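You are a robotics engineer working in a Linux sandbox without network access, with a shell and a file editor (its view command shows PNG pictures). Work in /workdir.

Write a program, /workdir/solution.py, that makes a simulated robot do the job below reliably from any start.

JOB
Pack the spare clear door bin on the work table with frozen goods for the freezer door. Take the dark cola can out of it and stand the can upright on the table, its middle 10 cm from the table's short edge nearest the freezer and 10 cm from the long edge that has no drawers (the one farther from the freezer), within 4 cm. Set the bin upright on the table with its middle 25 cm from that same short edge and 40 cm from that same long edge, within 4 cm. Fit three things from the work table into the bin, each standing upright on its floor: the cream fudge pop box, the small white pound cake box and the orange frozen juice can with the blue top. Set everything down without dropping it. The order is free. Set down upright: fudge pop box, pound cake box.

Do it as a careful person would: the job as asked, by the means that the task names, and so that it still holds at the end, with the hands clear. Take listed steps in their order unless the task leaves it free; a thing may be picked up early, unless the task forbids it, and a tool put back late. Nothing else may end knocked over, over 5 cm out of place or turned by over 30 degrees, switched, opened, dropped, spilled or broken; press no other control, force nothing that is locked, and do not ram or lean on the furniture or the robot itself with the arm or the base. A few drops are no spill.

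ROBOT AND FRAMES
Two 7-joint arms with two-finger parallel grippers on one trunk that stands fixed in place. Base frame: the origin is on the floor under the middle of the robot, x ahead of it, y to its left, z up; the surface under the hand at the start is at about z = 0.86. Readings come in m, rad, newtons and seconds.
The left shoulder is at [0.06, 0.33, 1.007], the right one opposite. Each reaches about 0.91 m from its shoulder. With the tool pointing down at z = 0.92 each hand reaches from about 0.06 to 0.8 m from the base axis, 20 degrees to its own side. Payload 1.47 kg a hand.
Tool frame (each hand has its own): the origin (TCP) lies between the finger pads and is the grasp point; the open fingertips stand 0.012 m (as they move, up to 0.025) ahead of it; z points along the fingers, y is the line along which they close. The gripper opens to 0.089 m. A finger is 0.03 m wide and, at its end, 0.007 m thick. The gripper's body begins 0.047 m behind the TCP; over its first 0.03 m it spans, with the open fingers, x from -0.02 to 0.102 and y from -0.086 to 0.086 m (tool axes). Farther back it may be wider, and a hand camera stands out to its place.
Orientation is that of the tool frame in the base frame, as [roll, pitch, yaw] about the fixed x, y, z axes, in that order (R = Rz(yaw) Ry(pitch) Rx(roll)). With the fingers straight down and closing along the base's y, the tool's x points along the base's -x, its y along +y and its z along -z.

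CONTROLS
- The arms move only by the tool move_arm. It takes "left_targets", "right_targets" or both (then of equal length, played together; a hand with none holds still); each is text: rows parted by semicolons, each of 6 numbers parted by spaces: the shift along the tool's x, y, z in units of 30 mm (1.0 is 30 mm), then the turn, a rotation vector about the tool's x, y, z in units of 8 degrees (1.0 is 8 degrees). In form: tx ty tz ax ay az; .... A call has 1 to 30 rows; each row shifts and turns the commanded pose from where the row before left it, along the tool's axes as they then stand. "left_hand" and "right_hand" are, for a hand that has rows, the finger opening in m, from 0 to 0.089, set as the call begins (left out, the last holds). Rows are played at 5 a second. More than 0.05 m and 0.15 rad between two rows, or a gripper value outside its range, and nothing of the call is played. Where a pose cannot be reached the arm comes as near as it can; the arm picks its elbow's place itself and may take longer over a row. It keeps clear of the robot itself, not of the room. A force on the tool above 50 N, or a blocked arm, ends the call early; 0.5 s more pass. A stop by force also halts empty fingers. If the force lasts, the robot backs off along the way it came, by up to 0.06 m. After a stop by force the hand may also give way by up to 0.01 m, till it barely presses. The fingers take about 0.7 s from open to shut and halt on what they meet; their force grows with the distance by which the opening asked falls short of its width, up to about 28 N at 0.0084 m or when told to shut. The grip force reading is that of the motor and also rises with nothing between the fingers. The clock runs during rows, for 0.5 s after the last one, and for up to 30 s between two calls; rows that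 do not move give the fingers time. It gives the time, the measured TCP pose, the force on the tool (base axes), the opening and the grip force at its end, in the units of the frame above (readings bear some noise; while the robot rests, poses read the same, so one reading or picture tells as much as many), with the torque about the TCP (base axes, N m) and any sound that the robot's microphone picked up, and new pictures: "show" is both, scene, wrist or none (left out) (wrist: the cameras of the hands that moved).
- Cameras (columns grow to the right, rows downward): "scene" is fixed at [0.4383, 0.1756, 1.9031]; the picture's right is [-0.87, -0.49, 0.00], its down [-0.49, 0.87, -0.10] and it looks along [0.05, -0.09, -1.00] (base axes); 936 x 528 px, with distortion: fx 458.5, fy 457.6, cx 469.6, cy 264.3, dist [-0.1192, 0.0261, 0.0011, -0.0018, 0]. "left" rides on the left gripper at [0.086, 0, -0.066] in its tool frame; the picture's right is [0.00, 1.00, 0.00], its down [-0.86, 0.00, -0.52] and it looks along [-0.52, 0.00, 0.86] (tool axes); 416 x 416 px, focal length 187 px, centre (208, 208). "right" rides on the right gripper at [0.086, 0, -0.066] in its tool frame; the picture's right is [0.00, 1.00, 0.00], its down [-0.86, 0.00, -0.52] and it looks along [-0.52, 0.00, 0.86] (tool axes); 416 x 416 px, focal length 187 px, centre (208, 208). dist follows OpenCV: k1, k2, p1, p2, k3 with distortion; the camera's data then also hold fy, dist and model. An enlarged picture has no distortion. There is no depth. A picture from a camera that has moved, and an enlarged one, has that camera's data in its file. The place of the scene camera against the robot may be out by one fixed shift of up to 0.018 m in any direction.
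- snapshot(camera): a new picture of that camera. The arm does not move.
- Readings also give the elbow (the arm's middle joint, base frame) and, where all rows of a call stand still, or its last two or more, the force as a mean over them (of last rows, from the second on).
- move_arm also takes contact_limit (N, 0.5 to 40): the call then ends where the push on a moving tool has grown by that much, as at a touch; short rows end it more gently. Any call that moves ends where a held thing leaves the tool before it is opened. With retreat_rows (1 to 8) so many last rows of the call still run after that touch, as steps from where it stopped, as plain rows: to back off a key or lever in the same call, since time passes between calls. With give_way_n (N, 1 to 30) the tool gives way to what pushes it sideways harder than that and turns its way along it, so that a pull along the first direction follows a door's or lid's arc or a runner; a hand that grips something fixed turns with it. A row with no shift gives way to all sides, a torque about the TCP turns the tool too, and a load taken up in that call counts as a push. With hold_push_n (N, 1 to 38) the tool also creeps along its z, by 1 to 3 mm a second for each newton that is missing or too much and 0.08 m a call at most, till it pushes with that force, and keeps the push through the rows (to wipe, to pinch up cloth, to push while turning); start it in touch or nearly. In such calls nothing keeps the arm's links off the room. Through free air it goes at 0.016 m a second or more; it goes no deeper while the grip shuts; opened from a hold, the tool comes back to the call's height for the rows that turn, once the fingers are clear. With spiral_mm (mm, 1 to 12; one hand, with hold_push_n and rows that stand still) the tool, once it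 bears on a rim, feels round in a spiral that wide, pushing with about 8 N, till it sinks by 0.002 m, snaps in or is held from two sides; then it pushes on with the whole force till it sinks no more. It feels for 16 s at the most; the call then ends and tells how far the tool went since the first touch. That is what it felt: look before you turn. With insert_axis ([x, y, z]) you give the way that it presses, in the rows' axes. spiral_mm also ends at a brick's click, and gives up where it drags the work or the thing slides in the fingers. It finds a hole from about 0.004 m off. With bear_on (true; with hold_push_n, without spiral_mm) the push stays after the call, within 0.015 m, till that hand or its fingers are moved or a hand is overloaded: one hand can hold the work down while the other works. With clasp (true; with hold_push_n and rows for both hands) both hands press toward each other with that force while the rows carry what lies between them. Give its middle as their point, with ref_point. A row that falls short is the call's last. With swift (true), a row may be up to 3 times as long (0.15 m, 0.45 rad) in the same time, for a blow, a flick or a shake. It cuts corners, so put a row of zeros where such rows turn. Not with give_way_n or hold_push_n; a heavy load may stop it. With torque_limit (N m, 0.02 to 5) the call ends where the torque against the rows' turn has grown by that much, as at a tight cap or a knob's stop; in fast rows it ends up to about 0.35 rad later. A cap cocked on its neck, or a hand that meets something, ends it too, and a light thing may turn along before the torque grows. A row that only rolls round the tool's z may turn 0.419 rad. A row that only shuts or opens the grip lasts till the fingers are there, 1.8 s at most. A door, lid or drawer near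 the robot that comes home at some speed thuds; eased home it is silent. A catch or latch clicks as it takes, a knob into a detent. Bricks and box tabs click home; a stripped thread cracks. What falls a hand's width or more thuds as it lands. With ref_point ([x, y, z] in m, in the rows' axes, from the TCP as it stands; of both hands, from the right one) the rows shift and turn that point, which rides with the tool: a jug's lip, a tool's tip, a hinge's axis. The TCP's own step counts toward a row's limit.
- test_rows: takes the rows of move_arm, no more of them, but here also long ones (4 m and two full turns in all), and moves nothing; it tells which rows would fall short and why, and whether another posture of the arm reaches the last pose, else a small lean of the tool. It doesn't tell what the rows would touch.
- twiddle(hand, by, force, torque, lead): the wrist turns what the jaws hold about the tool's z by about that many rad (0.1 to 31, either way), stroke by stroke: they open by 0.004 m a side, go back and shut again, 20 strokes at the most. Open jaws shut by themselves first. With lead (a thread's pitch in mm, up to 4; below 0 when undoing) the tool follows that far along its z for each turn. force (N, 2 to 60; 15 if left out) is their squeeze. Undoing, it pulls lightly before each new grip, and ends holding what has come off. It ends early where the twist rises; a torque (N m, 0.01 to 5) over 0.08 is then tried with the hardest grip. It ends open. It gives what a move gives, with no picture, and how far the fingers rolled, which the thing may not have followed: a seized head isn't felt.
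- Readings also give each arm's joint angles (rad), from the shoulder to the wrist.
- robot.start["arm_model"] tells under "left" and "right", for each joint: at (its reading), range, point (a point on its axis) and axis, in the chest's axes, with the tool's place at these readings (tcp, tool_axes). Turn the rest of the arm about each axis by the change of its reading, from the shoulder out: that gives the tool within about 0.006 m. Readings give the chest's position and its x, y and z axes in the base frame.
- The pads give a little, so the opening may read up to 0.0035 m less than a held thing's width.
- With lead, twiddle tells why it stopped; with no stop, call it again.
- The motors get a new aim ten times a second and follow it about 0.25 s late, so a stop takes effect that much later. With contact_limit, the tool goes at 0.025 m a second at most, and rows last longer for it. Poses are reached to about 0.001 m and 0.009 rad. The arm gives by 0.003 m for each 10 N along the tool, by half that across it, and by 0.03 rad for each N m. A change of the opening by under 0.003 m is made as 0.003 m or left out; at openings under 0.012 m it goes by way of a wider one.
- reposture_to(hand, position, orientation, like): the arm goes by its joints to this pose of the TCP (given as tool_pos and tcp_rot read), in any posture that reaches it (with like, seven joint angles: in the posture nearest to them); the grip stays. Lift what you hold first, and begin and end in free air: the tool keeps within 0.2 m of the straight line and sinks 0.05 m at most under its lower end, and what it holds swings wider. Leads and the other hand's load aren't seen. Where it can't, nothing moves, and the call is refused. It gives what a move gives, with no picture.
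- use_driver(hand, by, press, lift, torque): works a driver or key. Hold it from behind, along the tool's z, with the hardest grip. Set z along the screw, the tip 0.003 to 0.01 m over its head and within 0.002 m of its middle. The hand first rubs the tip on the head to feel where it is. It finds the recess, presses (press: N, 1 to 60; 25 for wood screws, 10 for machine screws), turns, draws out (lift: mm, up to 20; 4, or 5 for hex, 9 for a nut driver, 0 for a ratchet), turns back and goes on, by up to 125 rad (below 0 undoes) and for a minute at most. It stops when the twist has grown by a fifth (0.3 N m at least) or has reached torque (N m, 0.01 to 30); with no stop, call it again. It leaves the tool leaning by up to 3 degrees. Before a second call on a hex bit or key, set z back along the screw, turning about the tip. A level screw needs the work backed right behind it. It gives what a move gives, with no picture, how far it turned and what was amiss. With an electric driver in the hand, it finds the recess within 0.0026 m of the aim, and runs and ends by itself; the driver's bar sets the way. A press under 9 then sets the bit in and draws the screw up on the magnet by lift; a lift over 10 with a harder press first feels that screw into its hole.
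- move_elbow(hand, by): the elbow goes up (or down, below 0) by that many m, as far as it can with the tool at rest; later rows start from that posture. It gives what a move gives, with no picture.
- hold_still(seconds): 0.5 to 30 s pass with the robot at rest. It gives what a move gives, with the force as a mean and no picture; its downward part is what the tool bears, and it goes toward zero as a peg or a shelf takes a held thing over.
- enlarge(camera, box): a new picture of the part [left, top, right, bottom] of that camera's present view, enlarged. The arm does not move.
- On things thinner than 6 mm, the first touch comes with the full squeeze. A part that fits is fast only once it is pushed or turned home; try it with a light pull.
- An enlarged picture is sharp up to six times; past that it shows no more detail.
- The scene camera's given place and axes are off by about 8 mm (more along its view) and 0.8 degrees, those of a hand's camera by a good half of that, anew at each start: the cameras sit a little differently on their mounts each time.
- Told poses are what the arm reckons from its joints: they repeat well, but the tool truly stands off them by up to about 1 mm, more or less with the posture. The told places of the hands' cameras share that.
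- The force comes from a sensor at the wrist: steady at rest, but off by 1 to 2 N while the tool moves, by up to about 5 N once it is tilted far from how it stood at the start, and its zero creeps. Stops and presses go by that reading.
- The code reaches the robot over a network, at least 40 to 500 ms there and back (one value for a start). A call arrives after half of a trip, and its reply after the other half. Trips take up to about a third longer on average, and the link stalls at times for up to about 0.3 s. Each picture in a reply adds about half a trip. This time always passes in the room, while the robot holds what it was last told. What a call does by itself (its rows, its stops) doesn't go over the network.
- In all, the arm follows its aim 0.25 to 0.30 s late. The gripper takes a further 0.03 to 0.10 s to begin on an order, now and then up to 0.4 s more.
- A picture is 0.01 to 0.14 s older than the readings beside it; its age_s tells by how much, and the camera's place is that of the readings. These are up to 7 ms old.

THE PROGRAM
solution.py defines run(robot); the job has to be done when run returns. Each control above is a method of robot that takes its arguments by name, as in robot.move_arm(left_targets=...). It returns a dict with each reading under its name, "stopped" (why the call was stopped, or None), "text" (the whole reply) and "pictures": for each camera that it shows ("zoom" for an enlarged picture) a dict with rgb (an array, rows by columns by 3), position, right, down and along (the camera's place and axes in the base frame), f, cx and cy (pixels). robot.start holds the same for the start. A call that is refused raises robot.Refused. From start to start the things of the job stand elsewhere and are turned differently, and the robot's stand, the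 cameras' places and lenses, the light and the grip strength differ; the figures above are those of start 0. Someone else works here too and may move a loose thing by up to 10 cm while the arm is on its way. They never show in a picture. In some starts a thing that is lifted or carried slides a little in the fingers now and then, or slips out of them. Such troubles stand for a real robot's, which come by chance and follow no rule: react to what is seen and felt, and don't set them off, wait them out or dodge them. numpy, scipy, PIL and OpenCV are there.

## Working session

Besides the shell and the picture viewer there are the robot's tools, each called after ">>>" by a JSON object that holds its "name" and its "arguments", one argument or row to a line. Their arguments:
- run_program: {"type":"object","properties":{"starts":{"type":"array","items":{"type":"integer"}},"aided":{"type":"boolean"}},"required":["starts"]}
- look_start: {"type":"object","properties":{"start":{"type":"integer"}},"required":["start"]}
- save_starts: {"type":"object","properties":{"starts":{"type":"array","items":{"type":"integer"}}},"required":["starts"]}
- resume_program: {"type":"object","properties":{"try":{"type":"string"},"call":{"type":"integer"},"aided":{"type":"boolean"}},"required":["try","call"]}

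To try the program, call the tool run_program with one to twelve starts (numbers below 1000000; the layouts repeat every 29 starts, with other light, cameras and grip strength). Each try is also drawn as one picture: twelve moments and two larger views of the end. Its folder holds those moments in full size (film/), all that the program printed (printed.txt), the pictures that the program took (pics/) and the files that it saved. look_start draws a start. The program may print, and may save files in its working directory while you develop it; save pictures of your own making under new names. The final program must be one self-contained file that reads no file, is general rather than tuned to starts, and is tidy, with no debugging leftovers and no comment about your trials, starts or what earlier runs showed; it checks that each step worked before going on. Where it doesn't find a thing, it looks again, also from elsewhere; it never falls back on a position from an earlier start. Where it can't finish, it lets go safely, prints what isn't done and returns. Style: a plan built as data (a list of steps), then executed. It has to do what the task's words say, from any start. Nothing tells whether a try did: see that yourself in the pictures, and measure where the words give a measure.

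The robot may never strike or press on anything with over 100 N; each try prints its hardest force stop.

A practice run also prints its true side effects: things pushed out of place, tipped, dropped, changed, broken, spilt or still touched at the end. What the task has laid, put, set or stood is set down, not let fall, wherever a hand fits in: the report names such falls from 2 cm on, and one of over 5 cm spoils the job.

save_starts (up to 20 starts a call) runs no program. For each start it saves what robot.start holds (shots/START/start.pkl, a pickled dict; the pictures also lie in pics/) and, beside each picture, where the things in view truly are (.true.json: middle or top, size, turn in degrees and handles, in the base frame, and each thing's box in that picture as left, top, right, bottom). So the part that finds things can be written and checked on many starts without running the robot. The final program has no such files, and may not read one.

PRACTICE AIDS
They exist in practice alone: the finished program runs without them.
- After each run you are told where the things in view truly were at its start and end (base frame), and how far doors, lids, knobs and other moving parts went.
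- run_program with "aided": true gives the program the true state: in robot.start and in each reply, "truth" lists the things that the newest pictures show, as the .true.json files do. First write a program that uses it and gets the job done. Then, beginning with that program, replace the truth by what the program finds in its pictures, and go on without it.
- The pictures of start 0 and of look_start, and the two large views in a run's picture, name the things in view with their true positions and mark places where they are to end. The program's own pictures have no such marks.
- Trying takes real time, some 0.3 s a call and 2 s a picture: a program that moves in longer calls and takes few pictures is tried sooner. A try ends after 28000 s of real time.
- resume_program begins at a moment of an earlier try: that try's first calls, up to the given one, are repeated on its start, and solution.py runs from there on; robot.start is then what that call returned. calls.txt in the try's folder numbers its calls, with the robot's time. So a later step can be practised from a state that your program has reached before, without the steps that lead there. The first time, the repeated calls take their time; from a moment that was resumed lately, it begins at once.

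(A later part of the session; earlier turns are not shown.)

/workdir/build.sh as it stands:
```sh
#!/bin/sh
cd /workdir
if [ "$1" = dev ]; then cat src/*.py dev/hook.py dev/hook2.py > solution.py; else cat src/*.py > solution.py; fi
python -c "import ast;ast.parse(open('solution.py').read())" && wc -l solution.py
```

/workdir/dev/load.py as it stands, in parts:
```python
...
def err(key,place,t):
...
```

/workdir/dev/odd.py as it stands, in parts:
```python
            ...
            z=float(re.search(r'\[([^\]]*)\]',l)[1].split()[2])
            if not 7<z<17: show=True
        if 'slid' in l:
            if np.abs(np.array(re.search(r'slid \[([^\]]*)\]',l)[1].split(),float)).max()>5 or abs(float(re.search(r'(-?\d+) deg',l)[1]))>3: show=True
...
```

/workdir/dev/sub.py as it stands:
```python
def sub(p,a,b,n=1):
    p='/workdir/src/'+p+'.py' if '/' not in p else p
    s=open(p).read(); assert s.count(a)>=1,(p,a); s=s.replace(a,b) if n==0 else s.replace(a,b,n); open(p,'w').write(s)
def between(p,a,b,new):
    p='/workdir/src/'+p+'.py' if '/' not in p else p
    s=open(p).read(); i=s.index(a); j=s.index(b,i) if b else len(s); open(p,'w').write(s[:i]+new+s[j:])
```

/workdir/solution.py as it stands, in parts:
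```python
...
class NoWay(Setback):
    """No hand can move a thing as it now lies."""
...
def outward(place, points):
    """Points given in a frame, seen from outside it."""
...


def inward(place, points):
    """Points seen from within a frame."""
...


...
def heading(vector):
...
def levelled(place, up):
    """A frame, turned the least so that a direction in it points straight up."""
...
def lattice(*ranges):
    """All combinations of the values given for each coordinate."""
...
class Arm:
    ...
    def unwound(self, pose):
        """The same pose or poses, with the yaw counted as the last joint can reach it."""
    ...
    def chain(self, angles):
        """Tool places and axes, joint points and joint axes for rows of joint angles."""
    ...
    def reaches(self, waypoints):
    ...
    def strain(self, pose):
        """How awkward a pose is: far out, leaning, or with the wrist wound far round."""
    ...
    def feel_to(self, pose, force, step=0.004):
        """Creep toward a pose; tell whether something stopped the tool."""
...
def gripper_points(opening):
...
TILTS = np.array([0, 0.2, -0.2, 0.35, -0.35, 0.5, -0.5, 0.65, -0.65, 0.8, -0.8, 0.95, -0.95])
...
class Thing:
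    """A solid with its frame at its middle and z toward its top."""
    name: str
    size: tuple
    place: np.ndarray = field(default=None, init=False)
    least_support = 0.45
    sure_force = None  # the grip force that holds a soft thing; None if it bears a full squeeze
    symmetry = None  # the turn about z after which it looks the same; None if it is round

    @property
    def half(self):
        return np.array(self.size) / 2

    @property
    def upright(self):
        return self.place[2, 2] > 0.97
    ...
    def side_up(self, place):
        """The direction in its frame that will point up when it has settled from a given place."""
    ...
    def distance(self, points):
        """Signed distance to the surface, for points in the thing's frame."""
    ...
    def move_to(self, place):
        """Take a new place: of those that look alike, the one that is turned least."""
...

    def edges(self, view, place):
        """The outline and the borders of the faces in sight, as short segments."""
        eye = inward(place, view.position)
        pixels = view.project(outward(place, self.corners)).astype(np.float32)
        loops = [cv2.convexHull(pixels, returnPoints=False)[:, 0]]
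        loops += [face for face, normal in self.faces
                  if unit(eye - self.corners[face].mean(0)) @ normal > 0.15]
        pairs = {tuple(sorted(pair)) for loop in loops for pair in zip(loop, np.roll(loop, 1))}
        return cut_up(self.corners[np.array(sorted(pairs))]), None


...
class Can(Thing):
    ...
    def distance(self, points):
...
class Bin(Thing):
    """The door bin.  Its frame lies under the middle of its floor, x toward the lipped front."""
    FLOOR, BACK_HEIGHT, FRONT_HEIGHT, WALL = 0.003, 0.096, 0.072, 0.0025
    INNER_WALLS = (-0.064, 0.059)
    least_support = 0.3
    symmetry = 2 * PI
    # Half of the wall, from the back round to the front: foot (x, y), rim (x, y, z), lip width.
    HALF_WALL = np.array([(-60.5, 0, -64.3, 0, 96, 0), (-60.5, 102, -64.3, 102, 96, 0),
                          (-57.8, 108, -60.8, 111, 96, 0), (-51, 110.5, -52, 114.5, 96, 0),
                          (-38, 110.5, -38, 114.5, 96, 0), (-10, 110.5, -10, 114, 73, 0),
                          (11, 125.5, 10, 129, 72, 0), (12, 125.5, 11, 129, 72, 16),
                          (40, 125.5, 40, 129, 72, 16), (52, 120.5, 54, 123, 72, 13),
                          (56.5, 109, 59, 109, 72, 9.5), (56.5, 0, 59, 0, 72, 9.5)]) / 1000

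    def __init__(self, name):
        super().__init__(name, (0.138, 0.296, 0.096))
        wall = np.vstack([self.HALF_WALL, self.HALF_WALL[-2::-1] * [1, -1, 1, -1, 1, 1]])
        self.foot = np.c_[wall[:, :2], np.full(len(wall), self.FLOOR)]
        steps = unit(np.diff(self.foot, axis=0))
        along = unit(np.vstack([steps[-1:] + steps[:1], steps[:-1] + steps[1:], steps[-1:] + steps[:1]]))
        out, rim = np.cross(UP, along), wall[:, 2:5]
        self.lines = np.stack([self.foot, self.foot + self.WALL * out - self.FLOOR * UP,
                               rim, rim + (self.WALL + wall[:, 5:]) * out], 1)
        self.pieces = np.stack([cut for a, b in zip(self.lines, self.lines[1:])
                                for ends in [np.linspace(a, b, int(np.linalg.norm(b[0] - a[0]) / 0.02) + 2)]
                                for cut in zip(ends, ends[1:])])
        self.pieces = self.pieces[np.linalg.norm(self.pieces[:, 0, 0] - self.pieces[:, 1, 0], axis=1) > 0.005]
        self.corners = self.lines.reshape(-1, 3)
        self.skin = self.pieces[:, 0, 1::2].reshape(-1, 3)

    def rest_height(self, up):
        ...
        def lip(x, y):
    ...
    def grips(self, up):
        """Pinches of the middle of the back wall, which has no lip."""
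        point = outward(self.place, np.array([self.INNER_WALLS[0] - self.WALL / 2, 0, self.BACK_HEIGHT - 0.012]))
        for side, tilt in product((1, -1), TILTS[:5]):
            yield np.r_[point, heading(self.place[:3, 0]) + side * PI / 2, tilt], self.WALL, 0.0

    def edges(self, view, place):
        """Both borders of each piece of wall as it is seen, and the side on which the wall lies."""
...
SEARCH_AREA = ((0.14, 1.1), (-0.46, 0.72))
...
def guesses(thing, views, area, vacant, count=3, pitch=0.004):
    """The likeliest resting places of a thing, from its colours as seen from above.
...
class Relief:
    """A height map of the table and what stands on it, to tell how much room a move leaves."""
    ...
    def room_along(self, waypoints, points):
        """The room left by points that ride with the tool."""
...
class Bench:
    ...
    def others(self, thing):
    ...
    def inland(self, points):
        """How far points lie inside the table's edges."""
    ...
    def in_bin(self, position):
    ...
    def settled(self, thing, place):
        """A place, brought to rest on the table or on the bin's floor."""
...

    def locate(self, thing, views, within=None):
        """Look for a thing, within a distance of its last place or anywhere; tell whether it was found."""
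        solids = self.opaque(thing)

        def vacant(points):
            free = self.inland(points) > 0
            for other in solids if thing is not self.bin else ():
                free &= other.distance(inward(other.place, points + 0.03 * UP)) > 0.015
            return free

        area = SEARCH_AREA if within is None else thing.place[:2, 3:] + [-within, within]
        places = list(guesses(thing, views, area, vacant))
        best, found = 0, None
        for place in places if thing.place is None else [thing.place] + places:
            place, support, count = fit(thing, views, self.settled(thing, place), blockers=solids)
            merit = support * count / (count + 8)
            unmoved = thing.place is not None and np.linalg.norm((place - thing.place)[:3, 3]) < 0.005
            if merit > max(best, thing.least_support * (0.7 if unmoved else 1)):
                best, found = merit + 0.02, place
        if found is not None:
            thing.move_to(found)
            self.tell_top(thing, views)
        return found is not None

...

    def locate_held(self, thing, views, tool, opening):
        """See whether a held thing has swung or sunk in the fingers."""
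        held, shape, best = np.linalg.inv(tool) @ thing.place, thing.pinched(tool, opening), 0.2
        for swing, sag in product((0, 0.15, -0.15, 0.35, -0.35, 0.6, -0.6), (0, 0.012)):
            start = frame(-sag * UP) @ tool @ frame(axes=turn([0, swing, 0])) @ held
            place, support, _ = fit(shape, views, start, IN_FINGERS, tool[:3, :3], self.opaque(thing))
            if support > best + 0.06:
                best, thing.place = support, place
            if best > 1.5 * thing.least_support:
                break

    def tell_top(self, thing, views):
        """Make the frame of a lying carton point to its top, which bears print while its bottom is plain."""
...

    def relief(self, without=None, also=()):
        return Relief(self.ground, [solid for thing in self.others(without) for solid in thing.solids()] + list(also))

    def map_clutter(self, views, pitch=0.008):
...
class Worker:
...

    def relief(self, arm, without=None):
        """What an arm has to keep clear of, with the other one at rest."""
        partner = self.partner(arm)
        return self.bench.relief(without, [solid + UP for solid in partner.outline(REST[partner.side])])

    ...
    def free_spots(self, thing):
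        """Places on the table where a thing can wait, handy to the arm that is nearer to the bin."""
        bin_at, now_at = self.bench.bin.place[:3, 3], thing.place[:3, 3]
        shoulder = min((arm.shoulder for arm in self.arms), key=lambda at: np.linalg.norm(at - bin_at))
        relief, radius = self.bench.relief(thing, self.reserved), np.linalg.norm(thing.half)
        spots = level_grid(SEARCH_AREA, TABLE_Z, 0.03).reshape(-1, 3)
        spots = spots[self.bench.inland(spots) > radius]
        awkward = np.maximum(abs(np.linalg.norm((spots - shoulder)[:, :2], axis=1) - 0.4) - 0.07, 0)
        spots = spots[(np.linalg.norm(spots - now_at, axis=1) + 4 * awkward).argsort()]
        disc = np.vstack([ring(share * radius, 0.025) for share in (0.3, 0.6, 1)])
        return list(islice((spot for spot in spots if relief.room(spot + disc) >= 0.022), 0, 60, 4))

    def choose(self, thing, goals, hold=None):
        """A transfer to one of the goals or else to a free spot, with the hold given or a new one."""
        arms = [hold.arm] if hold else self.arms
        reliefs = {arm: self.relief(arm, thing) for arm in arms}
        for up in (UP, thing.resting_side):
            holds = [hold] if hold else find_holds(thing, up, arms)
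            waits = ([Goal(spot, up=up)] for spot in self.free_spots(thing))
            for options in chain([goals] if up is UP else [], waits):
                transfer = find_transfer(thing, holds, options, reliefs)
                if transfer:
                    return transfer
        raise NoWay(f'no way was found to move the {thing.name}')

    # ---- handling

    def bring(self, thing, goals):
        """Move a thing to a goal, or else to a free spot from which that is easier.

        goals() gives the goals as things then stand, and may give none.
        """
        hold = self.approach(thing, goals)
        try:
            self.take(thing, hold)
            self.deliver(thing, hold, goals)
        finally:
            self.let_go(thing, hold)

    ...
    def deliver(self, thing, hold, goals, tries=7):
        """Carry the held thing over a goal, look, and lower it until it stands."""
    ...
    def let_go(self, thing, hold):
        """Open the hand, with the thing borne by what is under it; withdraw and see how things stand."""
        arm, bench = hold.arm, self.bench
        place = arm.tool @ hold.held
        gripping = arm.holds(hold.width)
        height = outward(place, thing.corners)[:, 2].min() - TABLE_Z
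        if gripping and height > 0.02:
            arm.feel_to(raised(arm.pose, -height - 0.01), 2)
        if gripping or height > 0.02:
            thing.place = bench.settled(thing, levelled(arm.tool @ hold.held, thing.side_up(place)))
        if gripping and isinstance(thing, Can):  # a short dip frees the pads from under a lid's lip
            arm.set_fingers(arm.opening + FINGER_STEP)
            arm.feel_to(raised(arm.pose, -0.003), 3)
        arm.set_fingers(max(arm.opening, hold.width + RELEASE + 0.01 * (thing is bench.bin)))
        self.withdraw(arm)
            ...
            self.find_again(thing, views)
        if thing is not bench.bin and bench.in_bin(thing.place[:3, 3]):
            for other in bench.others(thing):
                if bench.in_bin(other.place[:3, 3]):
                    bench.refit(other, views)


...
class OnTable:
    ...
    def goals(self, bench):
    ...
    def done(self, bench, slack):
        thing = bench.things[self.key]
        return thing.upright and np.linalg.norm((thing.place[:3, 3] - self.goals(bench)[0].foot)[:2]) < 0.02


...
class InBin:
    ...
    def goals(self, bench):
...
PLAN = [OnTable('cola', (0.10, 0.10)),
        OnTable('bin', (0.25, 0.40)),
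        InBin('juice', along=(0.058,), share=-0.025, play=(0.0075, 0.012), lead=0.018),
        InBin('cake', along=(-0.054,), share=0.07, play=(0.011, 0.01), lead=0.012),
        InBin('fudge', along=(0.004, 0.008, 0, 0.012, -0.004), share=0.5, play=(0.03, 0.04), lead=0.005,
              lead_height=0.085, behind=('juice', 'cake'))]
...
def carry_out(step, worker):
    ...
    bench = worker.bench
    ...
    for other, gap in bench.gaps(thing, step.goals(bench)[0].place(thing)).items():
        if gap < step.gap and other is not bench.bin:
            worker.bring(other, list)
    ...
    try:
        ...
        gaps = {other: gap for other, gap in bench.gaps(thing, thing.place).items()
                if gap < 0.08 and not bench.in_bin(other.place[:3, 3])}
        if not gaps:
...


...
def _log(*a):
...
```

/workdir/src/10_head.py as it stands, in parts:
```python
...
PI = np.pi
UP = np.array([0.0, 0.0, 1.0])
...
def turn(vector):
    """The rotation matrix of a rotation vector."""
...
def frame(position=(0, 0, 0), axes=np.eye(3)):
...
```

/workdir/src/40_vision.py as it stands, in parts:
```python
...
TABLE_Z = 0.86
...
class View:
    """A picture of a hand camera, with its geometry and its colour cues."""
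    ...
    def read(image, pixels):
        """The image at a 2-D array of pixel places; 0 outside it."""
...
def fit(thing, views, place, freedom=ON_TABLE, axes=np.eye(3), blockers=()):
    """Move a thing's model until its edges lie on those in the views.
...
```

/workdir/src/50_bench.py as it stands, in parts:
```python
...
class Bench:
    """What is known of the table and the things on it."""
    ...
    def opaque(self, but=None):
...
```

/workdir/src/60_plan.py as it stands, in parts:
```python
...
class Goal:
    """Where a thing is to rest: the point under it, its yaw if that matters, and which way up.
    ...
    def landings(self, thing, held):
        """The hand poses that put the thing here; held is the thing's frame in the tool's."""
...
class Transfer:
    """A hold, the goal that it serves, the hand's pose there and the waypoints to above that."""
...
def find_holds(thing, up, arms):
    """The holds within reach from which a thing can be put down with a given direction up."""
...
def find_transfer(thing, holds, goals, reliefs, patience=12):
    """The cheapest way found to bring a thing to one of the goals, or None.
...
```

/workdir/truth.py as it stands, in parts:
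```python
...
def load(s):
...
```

View /workdir/runs/043_start23/film.png

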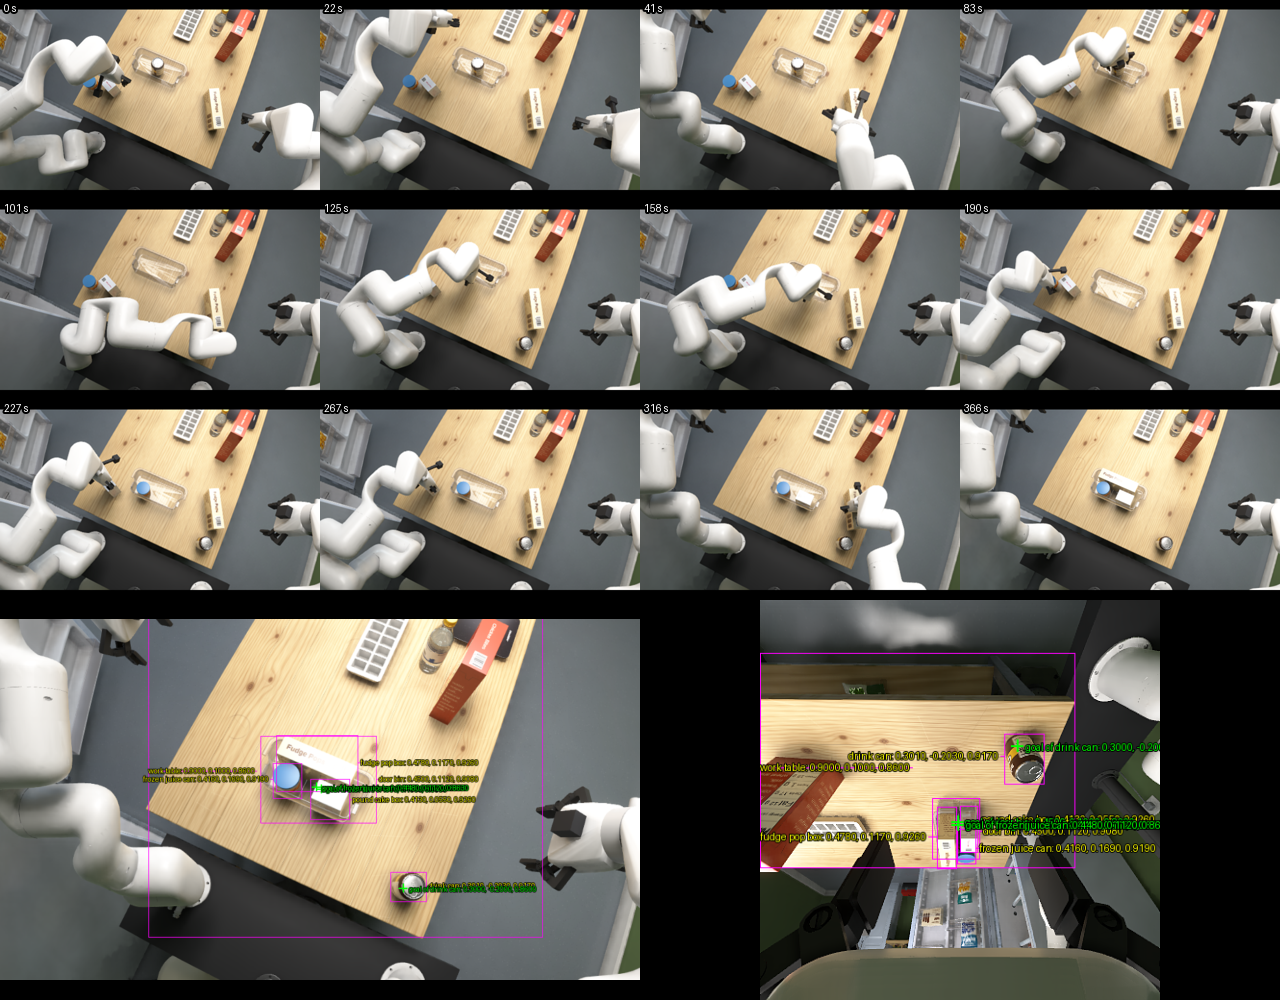

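```bash
cd /workdir && sed -i "s/    if 'slid' in l:/    if 'slid [' in l:/; s/if not 7<z<17: show=True/if not 7<z<17 and 'TEST' not in L[i+1]: show=True/" dev/odd.py && python dev/odd.py '043*'; cut -c1-170 runs/043_start23/log.txt | sed -n 5,45p
```

```text
== 043_start18
== 043_start19
== 043_start20
 63 139.8 load bin slid [-0.3 0.1 4.2] 2 deg err [-0.2 -0.1 -5.7 -0. ] tilt 2/0 0.37/111 0.31/105 0.30/106 0.29/106 w 0.0035 26.0N
== 043_start21
== 043_start23
 73 144.7 refit bin False err [-65.8 27.7 -0. -0.7] tilt 0/0 0.07/170
 73 144.7 locate bin False err [-65.8 27.7 -0. -0.7] tilt 0/0 0.07/170 0.8s
 75 144.7 locate bin True err [ 0.4 -18.2 0. -0.6] tilt 0/0 0.37/126 0.31/114 0.15/106 0.06/171 0.9s
 78 149.5 locate bin True err [ 1. -16.4 0. -0.2] tilt 0/0 0.55/136 0.55/124 0.54/136 0.52/143 1.0s
 87 163.5 load bin slid [-0.8 -0.4 2.6] 1 deg err [ 0.7 -15.4 -2.8 -0.2] tilt 1/1 0.47/110 0.44/110 0.36/108 0.30/113 w 0.0036 26.1N
 97 176.4 refit bin True err [ 0. -11.1 0. 0.2] tilt 0/0 0.42/172
== 043_start24
== 043_start25
== 043_start26
== 043_start27
 54 135.3 TRUTH bin [0.603, 0.1, 0.908] 90.0 -> [0.646, 0.055, 0.908] 90.0 tilt 0
== 043_start28
 62 123.8 load bin slid [-3.7 0.3 4.4] -0 deg err [-0.1 4.5 -2.8 0.3] tilt 1/0 0.47/110 0.33/109 0.33/109 0.23/122 w 0.0036 25.5N
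 26  49.1 locate pound cake box True err [ 0.3 -0.6  0.5  0. ] tilt 0/0 0.89/271 0.29/87 0.27/307 0.25/185 2.7s
 26  49.1 PLAN cola can left [0.56, 0.159, 0.95, 3.927, 0.0] w 0.065 to [0.3, -0.204, 0.947, 4.32, 0.0] GOAL 1.2s
 29  75.8 locate cola can True err [ 1.  -0.2 -0.5  0. ] tilt 0/0 0.78/102 0.74/103 0.26/33 0.18/41 0.4s
 34  87.1 plan cola can left [0.561, 0.16, 0.95, 3.933, -0.0] w 0.065 to [0.3, -0.204, 0.947, 4.32, 0.0] GOAL 0.2s
 39  97.3 load cola can slid [-2.  -0.1 -0.9] 0 deg err [-0.5 -1.5  0.2  0. ] tilt 0/0  0.79/45 w 0.0651 27.4N
 39  97.3 plan cola can left [0.3, -0.204, 0.955, 4.32, 0.0] w 0.065 to [0.301, -0.202, 0.946, 4.32, 0.002] GOAL 0.1s
 44 105.0    touch [ 0.1 -0.1 12.7] [-0.2  0.  -2.6]
 51 111.7 refit cola can True err [-0.9 -0.7  0.5  0. ] tilt 0/0 0.77/94
 51 111.7 PLAN door bin left [0.494, 0.159, 0.944, 1.572, 0.0] w 0.0025 to [0.385, 0.096, 0.944, 1.571, 0.0] GOAL 0.1s
 54 118.0 locate door bin True err [-0.2 -1.7  0.  -0.1] tilt 0/0 0.63/158 0.63/158 0.44/135 1.0s
 59 128.0 plan door bin left [0.496, 0.158, 0.944, 1.57, -0.0] w 0.0025 to [0.385, 0.096, 0.944, 1.571, 0.0] GOAL 0.1s
 63 132.0 load door bin slid [-0.3 -0.1  1.6] -1 deg err [ 0.8 -0.2 -1.7  0.3] tilt 1/1  0.54/106 w 0.0036 25.5N
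 63 132.0 plan door bin left [0.385, 0.096, 0.969, 1.571, 0.0] w 0.0025 to [0.385, 0.097, 0.946, 1.57, -0.01] GOAL 0.1s
 68 139.9    touch [-1.5  0.5 11.9] [-0.3  0.1 -2.1]
 71 144.7    TRUTH door bin [0.45, 0.097, 0.908] 90.0 -> [0.516, 0.069, 0.908] 91.0 tilt 0
 73 144.7 refit door bin False err [-65.8  27.7  -0.   -0.7] tilt 0/0 0.07/170
 73 144.7 locate door bin False err [-65.8  27.7  -0.   -0.7] tilt 0/0 0.07/170 0.8s
 75 144.7 locate door bin True err [  0.4 -18.2   0.   -0.6] tilt 0/0 0.37/126 0.31/114 0.15/106 0.06/171 0.9s
 75 144.7 PLAN door bin left [0.449, 0.05, 0.944, 1.578, 0.0] w 0.0025 to [0.385, 0.096, 0.944, 1.571, 0.0] GOAL 0.1s
 78 149.5 locate door bin True err [  1.  -16.4   0.   -0.2] tilt 0/0 0.55/136 0.55/124 0.54/136 0.52/143 1.0s
 83 159.8 plan door bin left [0.45, 0.052, 0.944, 1.584, -0.0] w 0.0025 to [0.385, 0.096, 0.944, 1.571, 0.0] GOAL 0.1s
 87 163.5 load door bin slid [-0.8 -0.4  2.6] 1 deg err [  0.7 -15.4  -2.8  -0.2] tilt 1/1  0.47/110 0.44/110 0.36/108 0.30/113 w 0.0036 26.1N
 87 163.5 plan door bin left [0.385, 0.096, 0.969, 1.571, 0.0] w 0.0025 to [0.384, 0.094, 0.947, 1.571, 0.012] GOAL 0.1s
 92 171.7    touch [-0.1 -0.4 10.5] [ 0.   0.3 -2. ]
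 97 176.4 refit door bin True err [  0.  -11.1   0.    0.2] tilt 0/0 0.42/172
 97 176.4 PLAN frozen juice can left [0.339, 0.426, 0.943, 2.356, 0.0] w 0.064 to [0.415, 0.159, 0.946, 3.142, 0.0] GOAL 0.8s
101 181.7 locate frozen juice can True err [ 0.2 -0.4  0.5  0. ] tilt 0/0 0.79/63 0.76/63 0.11/36 0.10/31 0.5s
107 193.5 plan frozen juice can left [0.339, 0.427, 0.943, 2.364, -0.0] w 0.064 to [0.415, 0.159, 0.946, 3.142, 0.0] GOAL 0.1s
112 203.3 refit door bin True err [ 0.4 -1.8  0.   0.1] tilt 0/0 0.90/53 0.64/154
112 203.3 load frozen juice can slid [ 0.1 -0.  -0.4] 0 deg err [ 0.5 -1.   0.5  0. ] tilt 0/0   w 0.0624 26.8N
112 203.3 plan frozen juice can left [0.433, 0.159, 1.065, 3.142, 0.0] w 0.064 to [0.416, 0.168, 0.946, 3.142, 0.007] GOAL 0.1s
117 216.8    touch [ 0.5  0.5 12.6] [-0.1 -0.2 -3.1]
124 223.8 refit frozen juice can True err [ 0.8 -0.6 -0.5  0. ] tilt 0/0 0.94/94
124 223.8 refit door bin True err [ 0.7 -1.4  0.   0.3] tilt 0/0 0.60/138
124 223.8 PLAN pound cake box left [0.365, 0.332, 0.957, 2.74, 0.0] w 0.075 to [0.415, 0.056, 0.96, 3.146, 0.0] GOAL 0.2s
127 226.7 locate pound cake box True err [ 0.9 -0.4  0.5  0.2] tilt 0/0 0.90/61 0.90/61 0.39/61 0.34/62 0.4s
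135 240.6    squeezed 0.066 4.3
143 252.6    touch [-0.7 -0.3 10. ] [-0.2  0.   0.3]
143 252.6    TEST pound cake box 2.4N slid 6 lack 0.13
149 260.5    STOP move_arm stopped in row 1 (left hand): the held thing left the tool; the commanded pose is now the  []
152 263.6    squeezed 0.0639 4.3
```

```bash
cd /workdir && cat dev/show.py; cat > /tmp/b.py <<'EOF'
import sys; sys.path.insert(0,'/workdir')
exec(open('/workdir/dev/load.py').read())
V=pickle.load(open('/workdir/runs/043_start23/views.pkl','rb'))
b=Bench(); bin_=b.bin
for r in V:
    if r['name']!='door bin' or r['n']<70 or r['tag']=='load': continue
    views=[View(*v) for v in r['views']]; t=r['truth']['door bin']
    P=frame([0,0,TABLE_Z],turn(UP*(np.radians(t['yaw'])-PI/2))); P[:2,3]=np.array(t['centre'][:2])-P[:2,0]*0.002
    for k,p in r['places'].items(): b.things[k].place=p
    o=[]
    for dy in np.arange(-24,25,8):
        q,s,c=fit(bin_,views,P@frame([0,dy/1000,0]),blockers=b.opaque(bin_)); o.append('%5.1f:%.2f/%d'%(err('bin',q,t)[1],s,c))
    print(r['n'],r['tag'],*o)
EOF
python /tmp/b.py; python dev/show.py 043_start23:73:locate 043_start23:75 043_start23:78
```

```text
# usage: show.py run:n[:tag] ...   draws the model after the recorded step and the truth
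exec(open('/workdir/dev/load.py').read())
rows=[]
for a in sys.argv[1:]:
    run,n,*tag=a.split(':'); V=pickle.load(open(glob.glob('runs/%s/views.pkl'%run)[0],'rb'))
    r=[r for r in V if r['n']==int(n) and (not tag or r['tag']==tag[0])][-1]
    T=make_things(); k=[k for k,t in T.items() if t.name==r['name']][0]
    ims=[]
    for v in r['views'][:2]:
        v=View(*v); im=draw(v,[(T[k],r['places'][k])],400/v.rgb.shape[0]); ims.append(im[:400,:400])
    rows.append(np.hstack(ims))
cv2.imwrite('/tmp/show.png',np.hstack(rows))
73 refit -18.5:0.41/113 -18.3:0.41/113  -1.8:0.60/128  -1.7:0.61/128  -1.6:0.61/128  10.2:0.33/136  24.2:0.31/144
73 locate -18.5:0.41/113 -18.3:0.41/113  -1.8:0.60/128  -1.7:0.61/128  -1.6:0.61/128  10.2:0.33/136  24.2:0.31/144
75 locate -22.3:0.37/121 -15.0:0.35/126  -1.2:0.47/137  -1.1:0.47/138  -0.8:0.47/137   7.1:0.35/144  25.8:0.29/151
78 locate -17.8:0.52/141 -16.3:0.53/142  -1.6:0.69/145  -1.5:0.69/145  -1.3:0.68/146  11.1:0.50/152  26.8:0.49/156
97 refit -23.2:0.37/168 -11.0:0.42/172  -2.2:0.57/178  -2.1:0.58/178  -2.1:0.57/178  13.4:0.35/177  16.7:0.35/178
112 refit -25.2:0.41/147  -9.9:0.45/150  -1.8:0.64/154  -1.7:0.64/154  -1.7:0.64/154  11.8:0.40/154  17.2:0.39/153
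124 refit -25.3:0.40/127 -11.2:0.42/133  -1.4:0.60/138  -1.4:0.60/138  -1.3:0.60/138   7.4:0.36/141  16.6:0.36/142
164 refit -25.3:0.33/117 -11.9:0.37/117  -2.1:0.60/121  -2.1:0.60/121  -2.1:0.59/121   7.6:0.38/118  16.4:0.38/118
174 refit -25.5:0.35/102 -12.1:0.37/101  -2.3:0.61/101  -2.3:0.61/101   9.9:0.35/96  16.1:0.39/93  16.2:0.39/93
196 refit -29.8:0.47/34  -8.8:0.37/46  -0.5:0.62/50  -0.4:0.62/50  -0.3:0.62/50   8.1:0.38/50  21.5:0.37/53
206 refit -27.1:0.61/23 -14.3:0.45/48   0.3:0.78/59   0.4:0.79/62   0.4:0.79/62  16.0:0.39/64  21.8:0.39/62
211 refit -25.9:0.44/126 -10.8:0.47/138  -1.2:0.69/139  -1.1:0.69/139  -1.0:0.69/139   8.0:0.46/137  21.6:0.41/122
```

View /tmp/show.png

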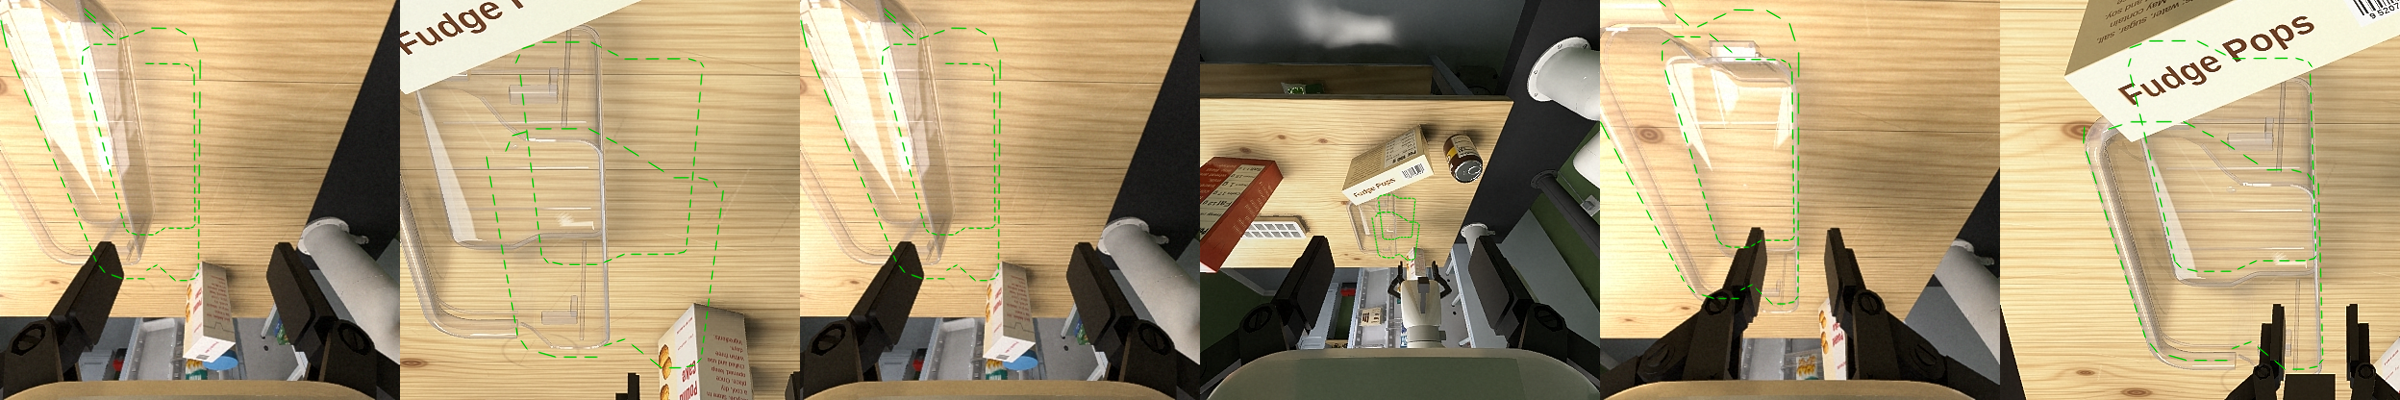

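```bash
cd /workdir && python dev/odd.py '0[12]*' '043*' 2>/dev/null | awk '/^==/{r=$2} /TRUTH/{print r,$0}' | cut -c1-150; sed -n 11,40p runs/043_start27/log.txt | grep -B3 -A6 TRUTH | cut -c1-160 | head -30; sed -n 66,73p runs/043_start23/calls.txt | cut -c1-220
```

```text
 45 115.8    touch [-1.3 -0.8 12. ] [-0.2  0.1 -3.1]
 52 123.7 refit cola can True err [-1.3 -0.8  0.5  0. ] tilt 0/0 0.76/103
 52 123.7 PLAN door bin left [0.536, 0.1, 0.944, 1.572, 0.0] w 0.0025 to [0.385, 0.099, 0.944, 1.571, 0.0] GOAL 0.1s
 54 135.3    TRUTH door bin [0.603, 0.1, 0.908] 90.0 -> [0.646, 0.055, 0.908] 90.0 tilt 0
 56 135.3 locate door bin True err [-0.8 -0.8  0.  -0.2] tilt 0/0 0.57/101 0.20/37 0.18/43 0.07/129 0.9s
 56 135.3 PLAN door bin left [0.578, 0.054, 0.944, 1.568, 0.0] w 0.0025 to [0.385, 0.099, 0.944, 1.571, 0.0] GOAL 0.1s
 59 139.1 locate door bin True err [-0.8 -1.4  0.   0.2] tilt 0/0 0.59/120 0.44/116 0.09/41 1.0s
 64 150.7 plan door bin left [0.578, 0.053, 0.944, 1.574, -0.0] w 0.0025 to [0.385, 0.099, 0.944, 1.571, 0.0] GOAL 0.1s
 68 157.1 load door bin slid [0.3 0.  0.2] -0 deg err [-0.  -1.  -1.   0.3] tilt 0/1  0.48/116 w 0.0035 17.4N
 68 157.1 plan door bin left [0.385, 0.099, 0.969, 1.571, 0.0] w 0.0025 to [0.385, 0.1, 0.944, 1.569, -0.003] GOAL 0.1s
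66 136.2 s move_arm
67 137.1 s move_arm
68 139.9 s move_arm
69 141.1 s move_arm
70 143.1 s move_arm
71 144.7 s move_arm
72 144.9 s snapshot
73 145.2 s enlarge
```

```bash
cd /workdir && cat > dev/dist.py <<'EOF'
import glob,re,sys
import numpy as np
for f in sorted(sum([glob.glob('/workdir/runs/%s/log.txt'%a) for a in sys.argv[1:]],[])):
    L=open(f).read().split('\n'); cur=''
    for i,l in enumerate(L):
        if 'PLAN' in l: cur=l.split('PLAN ')[1][:5]
        if 'TRUTH' in l:
            a,b=[np.array(eval(x)) for x in re.findall(r'\[[^\]]*\]',l)[:2]]
            if a[2]-b[2]<0.003 and np.abs(a-b).max()>0.012 or 'tilt 0' not in l: print(f[14:-8],cur,re.sub(' +',' ',l))
EOF
python dev/dist.py '01*' '02[0-5]*' '043*' | cut -c1-140
```

```text
012_start0 cola   37 91.2 TRUTH drink can [0.302, -0.201, 0.943] 90.0 -> [0.302, -0.201, 0.924] 90.0 tilt 1
012_start0 cola   40 94.8 TRUTH drink can [0.302, -0.201, 0.924] 90.0 -> [0.302, -0.2, 0.918] 90.0 tilt 1
012_start0 door   57 122.2 TRUTH door bin [0.452, 0.101, 0.933] 90.0 -> [0.452, 0.102, 0.913] 90.0 tilt 1
012_start0 froze  79 160.7 TRUTH frozen juice can [0.42, 0.158, 0.925] -179.0 -> [0.419, 0.157, 0.919] -179.0 tilt 1
018_start1 fudge 132 239.0 TRUTH fudge pop box [0.484, 0.104, 1.087] -91.0 -> [0.681, -0.031, 0.947] -90.0 tilt 17
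018_start4 froze 196 348.8 TRUTH door bin [0.482, 0.192, 0.908] 180.0 -> [0.442, 0.188, 0.984] 177.0 tilt 39
018_start4 froze 197 352.5 TRUTH door bin [0.442, 0.188, 0.984] 177.0 -> [0.494, 0.419, 0.916] -179.0 tilt 3
018_start4 froze 200 354.3 TRUTH door bin [0.494, 0.419, 0.916] -179.0 -> [0.491, 0.415, 0.927] 180.0 tilt 8
018_start4 froze 205 358.7 TRUTH door bin [0.492, 0.416, 0.927] 180.0 -> [0.52, 0.416, 0.926] -180.0 tilt 8
020_start6 door   49 114.7 TRUTH door bin [0.562, 0.033, 0.908] 90.0 -> [0.496, 0.028, 0.908] 81.0 tilt 0
022_start1 door   48 98.0 TRUTH door bin [0.643, 0.1, 0.908] 90.0 -> [0.591, 0.068, 0.908] 90.0 tilt 0
022_start1 door   50 98.0 TRUTH door bin [0.584, 0.064, 0.908] 90.0 -> [0.562, 0.05, 0.908] 90.0 tilt 0
024_start10 door   51 116.0 TRUTH door bin [0.562, 0.135, 0.908] 90.0 -> [0.525, 0.071, 0.908] 91.0 tilt 0
024_start10 froze  94 178.9 TRUTH frozen juice can [0.417, 0.163, 0.92] 1.0 -> [0.422, 0.184, 0.919] 4.0 tilt 0
025_start18 froze  90 179.6 TRUTH frozen juice can [0.416, 0.162, 0.921] -160.0 -> [0.415, 0.177, 0.919] -158.0 tilt 0
025_start21 pound 148 249.9 TRUTH pound cake box [0.445, 0.156, 1.005] 96.0 -> [0.476, 0.161, 0.93] 91.0 tilt 33
025_start21 fudge 209 371.5 TRUTH pound cake box [0.476, 0.161, 0.93] 91.0 -> [0.441, 0.161, 0.927] 91.0 tilt 2
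043_start23 door   71 144.7 TRUTH door bin [0.45, 0.097, 0.908] 90.0 -> [0.516, 0.069, 0.908] 91.0 tilt 0
043_start27 door   54 135.3 TRUTH door bin [0.603, 0.1, 0.908] 90.0 -> [0.646, 0.055, 0.908] 90.0 tilt 0
```

```bash
cd /workdir && cp -r src /tmp/src_043 && python - <<'EOF'
exec(open('/workdir/dev/sub.py').read())
# shapes
sub('30_shapes',"""    least_support = 0.45
""","""    least_support = 0.45
    near_misses = (0,)  # shifts along y by which its model may settle on the wrong edges
""")
sub('30_shapes',"""    least_support = 0.3
""","""    least_support = 0.3
    near_misses = (0, 0.013, -0.013, 0.026, -0.026)
""")
sub('30_shapes',"""        self.skin = self.pieces[:, 0, 1::2].reshape(-1, 3)
""","""        floor = lattice(np.linspace(-0.03, 0.03, 3), np.linspace(-0.08, 0.08, 5), [0])
        self.skin = np.vstack([self.pieces[:, 0, 1::2].reshape(-1, 3), floor.reshape(-1, 3)])
""")
between('30_shapes','        """Pinches of the middle of the back wall','    def edges(self, view, place):\n        """Both','''        """Pinches near the middle of the back wall, which has no lip."""
        for along, depth, side, tilt in product((0, 0.005, 0.01), (0.012, 0.002), (1, -1), TILTS[:5]):
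            point = outward(self.place, np.array([self.INNER_WALLS[0] - self.WALL / 2, along, self.BACK_HEIGHT - depth]))
            yield np.r_[point, heading(self.place[:3, 0]) + side * PI / 2, tilt], self.WALL, 5 * (along - depth)

''')
# bench
between('50_bench',"    def locate(self, thing, views, within=None):","    def locate_held",'''    def contents(self):
        return [thing for thing in self.others(self.bin) if self.in_bin(thing.place[:3, 3])]

    def put(self, thing, place):
        """Note a thing's new place; if the bin has clearly moved, what stood in it has gone along."""
        if thing is self.bin and thing.place is not None and np.linalg.norm((place - thing.place)[:3, 3]) > 0.015:
            for rider in self.contents():
                rider.place = place @ np.linalg.inv(thing.place) @ rider.place
        thing.move_to(place)

    def match(self, thing, views, start):
        """How well a thing's model fits the views, at rest near a given place, and where it fits best."""
        starts = [self.settled(thing, start @ frame([0, shift, 0])) for shift in thing.near_misses]
        fits = [fit(thing, views, start, blockers=self.opaque(thing)) for start in starts]
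        return max(((support * count / (count + 8), place) for place, support, count in fits), key=lambda one: one[0])

    def locate(self, thing, views, within=None):
        """Look for a thing, within a distance of its last place or anywhere; tell whether it was found."""
        def vacant(points):
            free = self.inland(points) > 0
            for other in self.opaque(thing) if thing is not self.bin else ():
                free &= other.distance(inward(other.place, points + 0.03 * UP)) > 0.015
            return free

        area = SEARCH_AREA if within is None else thing.place[:2, 3:] + [-within, within]
        best, found = 0, None
        for start in chain([] if thing.place is None else [thing.place], guesses(thing, views, area, vacant)):
            merit, place = self.match(thing, views, start)
            unmoved = thing.place is not None and np.linalg.norm((place - thing.place)[:3, 3]) < 0.005
            if merit > max(best, thing.least_support * (0.7 if unmoved else 1)):
                best, found = merit + 0.02, place
        if found is not None:
            self.put(thing, found)
            self.tell_top(thing, views)
        return found is not None

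    def refit(self, thing, views):
        """Check that a thing is where it is thought to be, and sharpen its place."""
        merit, place = self.match(thing, views, thing.place)
        if merit > thing.least_support:
            self.put(thing, place)
        return merit > thing.least_support

''')
sub('50_bench',"""    def relief(self, without=None, also=()):
        return Relief(self.ground, [solid for thing in self.others(without) for solid in thing.solids()] + list(also))
""","""    def relief(self, without, also=()):
        solids = [solid for thing in self.others(None) if thing not in without for solid in thing.solids()]
        return Relief(self.ground, solids + list(also))
""")
# plan
open('/workdir/src/60_plan.py','a').write('''

def find_pull(thing, holds, goal, reliefs, lane):
    """The best way to pull a thing straight across the table to a goal, or None.

    lane tells what the thing has to keep clear of.
    """
    best, least = None, np.inf
    for hold in holds:
        arm = hold.arm
        landing = arm.unwound(goal.landings(thing, hold.held))[0]
        room = reliefs[arm].room_along([hold.hover, hold.grip], gripper_points(hold.opening))
        if room and (cost := hold.cost + arm.strain(landing) + 0.002 / room) < least:
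            points = np.vstack([gripper_points(hold.opening), outward(hold.held, thing.skin + 0.03 * UP)])
            if lane.room_along([hold.grip, landing], points) and arm.reaches([hold.grip, landing]):
                best, least = Transfer(hold, goal, landing, [landing]), cost
    return best
''')
# work
sub('70_work',"def relief(self, arm, without=None):","def relief(self, arm, without=()):")
sub('70_work',"self.bench.relief(thing, self.reserved)","self.bench.relief([thing], self.reserved)")
between('70_work',"    def choose(self, thing, goals, hold=None):","    # ---- handling",'''    def transfers(self, thing, goals, hold):
        """Tries, in order of preference, at a transfer to one of the goals or else to a free spot."""
        arms, bench = [hold.arm] if hold else self.arms, self.bench
        reliefs = {arm: self.relief(arm, [thing]) for arm in arms}
        if bench.is_loaded(thing):
            lane = bench.relief([thing, *bench.contents()])
            yield find_pull(thing, find_holds(thing, UP, arms), goals[0], reliefs, lane)
            return
        for up in (UP, thing.resting_side):
            holds = [hold] if hold else find_holds(thing, up, arms)
            waits = ([Goal(spot, up=up)] for spot in self.free_spots(thing))
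            for options in chain([goals] if up is UP else [], waits):
                yield find_transfer(thing, holds, options, reliefs)

    def choose(self, thing, goals, hold=None):
        """The best transfer that there is, with the hold given or a new one."""
        transfer = next(filter(None, self.transfers(thing, goals, hold)), None)
        if transfer is None:
            raise NoWay(f'no way was found to move the {thing.name}')
        return transfer

''')
sub('50_bench',"    def put(self, thing, place):","""    def is_loaded(self, thing):
        return thing is self.bin and bool(self.contents())

    def put(self, thing, place):""")
sub('50_bench',"if thing is self.bin and thing.place is not None and np.linalg.norm","if self.is_loaded(thing) and np.linalg.norm")
sub('70_work',"""            self.deliver(thing, hold, goals)
""","""            if self.bench.is_loaded(thing):
                hold.arm.feel_to(hold.arm.unwound(goals()[0].landings(thing, hold.held))[0], 20)
            else:
                self.deliver(thing, hold, goals)
""")
sub('70_work',"""            thing.place = bench.settled(thing, levelled(arm.tool @ hold.held, thing.side_up(place)))
""","""            bench.put(thing, bench.settled(thing, levelled(arm.tool @ hold.held, thing.side_up(place))))
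""")
sub('70_work',"""        if thing is not bench.bin and bench.in_bin(thing.place[:3, 3]):
            for other in bench.others(thing):
                if bench.in_bin(other.place[:3, 3]):
                    bench.refit(other, views)
""","""        if bench.in_bin(thing.place[:3, 3]):
            for other in (bench.bin, *bench.contents()):
                if other is not thing:
                    bench.refit(other, views)
""")
sub('70_work','''        goals() gives the goals as things then stand, and may give none.
''','''        goals() gives the goals as things then stand, and may give none.  The
        bin is pulled rather than lifted if something stands in it.
''')
# job
sub('80_job',"""        return thing.upright and np.linalg.norm((thing.place[:3, 3] - self.goals(bench)[0].foot)[:2]) < 0.02
""","""        off = np.linalg.norm((thing.place[:3, 3] - self.goals(bench)[0].foot)[:2])
        return thing.upright and off < (0.028 if bench.is_loaded(thing) else 0.02)
""")
sub('80_job',"if gap < step.gap and other is not bench.bin:","if gap < step.gap and not bench.in_bin(other.place[:3, 3]):")
sub('80_job',"if gap < 0.08 and not bench.in_bin(other.place[:3, 3])}","if gap < 0.08 and (thing is bench.bin or not bench.in_bin(other.place[:3, 3]))}")
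EOF
grep -n "relief(" src/*.py | grep -v "def "; cat > dev/t_pull.py <<'EOF'


# ---- test: pull the loaded bin away and back
_ex=execute
def execute(worker):
    b=worker.bench; full=list(PLAN); k=int(np.random.default_rng(int(b.corner[0,3]*1e6)).integers(3))
    _ex(worker)
    for d in ([(0.31,0.47),(0.25,0.40)],[(0.19,0.46),(0.25,0.40)],[(0.33,0.35),(0.25,0.40)])[k]:
        _log('=== PULL TEST',d); PLAN[1].distances=d; _ex(worker)
EOF
./build.sh dev; cat dev/t_pull.py >> solution.py
```

```text
src/70_work.py:29:        return self.bench.relief(without, [solid + UP for solid in partner.outline(REST[partner.side])])
src/70_work.py:43:        way = find_route(arm, arm.pose, arm.unwound(pose), gripper_points(OPEN), self.relief(arm))
src/70_work.py:138:        relief, radius = self.bench.relief([thing], self.reserved), np.linalg.norm(thing.half)
src/70_work.py:149:        reliefs = {arm: self.relief(arm, [thing]) for arm in arms}
src/70_work.py:151:            lane = bench.relief([thing, *bench.contents()])
1834 solution.py
```

```bash
cd /workdir && python - <<'EOF'
exec(open('/workdir/dev/sub.py').read())
between('50_bench',"    def contents(self):","    def match(",'''    def riders(self, thing):
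        """The things that stand in a thing, and so move with it."""
        return [other for other in self.others(thing) if thing is self.bin and self.in_bin(other.place[:3, 3])]

    def put(self, thing, place):
        """Note a thing's new place; if it has clearly moved, its riders have gone along."""
        for rider in self.riders(thing):
            if np.linalg.norm((place - thing.place)[:3, 3]) > 0.015:
                rider.place = place @ np.linalg.inv(thing.place) @ rider.place
        thing.move_to(place)

''')
sub('70_work',"if bench.is_loaded(thing):\n            lane = bench.relief([thing, *bench.contents()])","if bench.riders(thing):\n            lane = bench.relief([thing, *bench.riders(thing)])")
sub('70_work',"self.bench.is_loaded(thing)","self.bench.riders(thing)")
sub('70_work',"*bench.contents())","*bench.riders(bench.bin))")
sub('80_job',"bench.is_loaded(thing)","bench.riders(thing)")
sub('80_job',"if gap < step.gap and not bench.in_bin(other.place[:3, 3]):","if gap < step.gap and other not in (bench.bin, *bench.riders(thing)):")
EOF
grep -n "contents\|is_loaded" src/*.py; ./build.sh dev; cat dev/t_pull.py >> solution.py
```

```text
1832 solution.py
```

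>>> {"name": "run_program", "arguments": {
  "starts": [29,30,33],
  "aided": true
}}

```text
start 29: the program ran to its end; ended at 413 s after 243 calls; force stops 0; side effects: none; picture: runs/044_start29/film.png
truly, at the start (base frame, m): drink can middle [0.56, 0.031, 0.921], turned 90.0 degrees; work table top [0.9, 0.1, 0.86], turned 90.0 degrees; door bin middle [0.562, 0.031, 0.908], turned 90.0 degrees; fudge pop box middle [0.531, -0.24, 0.922], turned -170.0 degrees; spare door bin top [0.56, 0.031, 0.863], turned 90.0 degrees; pound cake box middle [0.614, 0.316, 0.922], turned 134.0 degrees; frozen juice can middle [0.42, 0.473, 0.915], turned -178.0 degrees
truly, at the end (base frame, m): drink can middle [0.301, -0.201, 0.917], turned 90.0 degrees; work table top [0.9, 0.1, 0.86], turned 90.0 degrees; door bin middle [0.452, 0.102, 0.908], turned 90.0 degrees; fudge pop box middle [0.481, 0.113, 0.926], turned -89.0 degrees; spare door bin top [0.449, 0.102, 0.863], turned 90.0 degrees; pound cake box middle [0.419, 0.047, 0.926], turned 91.0 degrees; frozen juice can middle [0.418, 0.162, 0.919], turned -179.0 degrees
truly, parts that move: cloth drawer slides from 0 (shut) to 360 (open) mm: -0 at the start, -0 to -0 on the way, -0 at the end

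start 30: the program ran to its end; ended at 368 s after 222 calls; force stops 0; side effects: none; picture: runs/044_start30/film.png
truly, at the start (base frame, m): drink can middle [0.641, 0.1, 0.921], turned 90.0 degrees; work table top [0.9, 0.1, 0.86], turned 90.0 degrees; door bin middle [0.643, 0.1, 0.908], turned 90.0 degrees; fudge pop box middle [0.7, -0.17, 0.922], turned 159.0 degrees; spare door bin top [0.641, 0.1, 0.863], turned 90.0 degrees; pound cake box middle [0.418, 0.334, 0.922], turned 47.0 degrees; frozen juice can middle [0.543, 0.431, 0.915], turned -89.0 degrees
truly, at the end (base frame, m): drink can middle [0.301, -0.2, 0.917], turned 112.0 degrees; work table top [0.9, 0.1, 0.86], turned 90.0 degrees; door bin middle [0.451, 0.101, 0.908], turned 90.0 degrees; fudge pop box middle [0.479, 0.11, 0.926], turned -90.0 degrees; spare door bin top [0.448, 0.101, 0.863], turned 90.0 degrees; pound cake box middle [0.415, 0.046, 0.926], turned 90.0 degrees; frozen juice can middle [0.418, 0.159, 0.919], turned -90.0 degrees
truly, parts that move: cloth drawer slides from 0 (shut) to 360 (open) mm: -0 at the start, -0 to -0 on the way, -0 at the end; kitchen scale tare button slides from 0 (shut) to 2 (open) mm: -0 at the start, -0 to -0 on the way, -0 at the end

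start 33: the program ran to its end; ended at 538 s after 299 calls; force stops 0; side effects: none; picture: runs/044_start33/film.png
truly, at the start (base frame, m): drink can middle [0.56, 0.034, 0.921], turned 90.0 degrees; work table top [0.9, 0.1, 0.86], turned 90.0 degrees; door bin middle [0.563, 0.034, 0.908], turned 90.0 degrees; fudge pop box middle [0.609, -0.192, 0.922], turned 27.0 degrees; spare door bin top [0.56, 0.034, 0.863], turned 90.0 degrees; pound cake box middle [0.697, 0.38, 0.897], turned 50.0 degrees; frozen juice can middle [0.547, 0.431, 0.915], turned 98.0 degrees
truly, at the end (base frame, m): drink can middle [0.304, -0.202, 0.917], turned 90.0 degrees; work table top [0.9, 0.1, 0.86], turned 90.0 degrees; door bin middle [0.454, 0.097, 0.908], turned 90.0 degrees; fudge pop box middle [0.486, 0.102, 0.926], turned 90.0 degrees; spare door bin top [0.452, 0.097, 0.863], turned 90.0 degrees; pound cake box middle [0.423, 0.041, 0.926], turned -89.0 degrees; frozen juice can middle [0.422, 0.153, 0.919], turned 98.0 degrees
truly, parts that move: cloth drawer slides from 0 (shut) to 360 (open) mm: -0 at the start, -0 to -0 on the way, -0 at the end
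```

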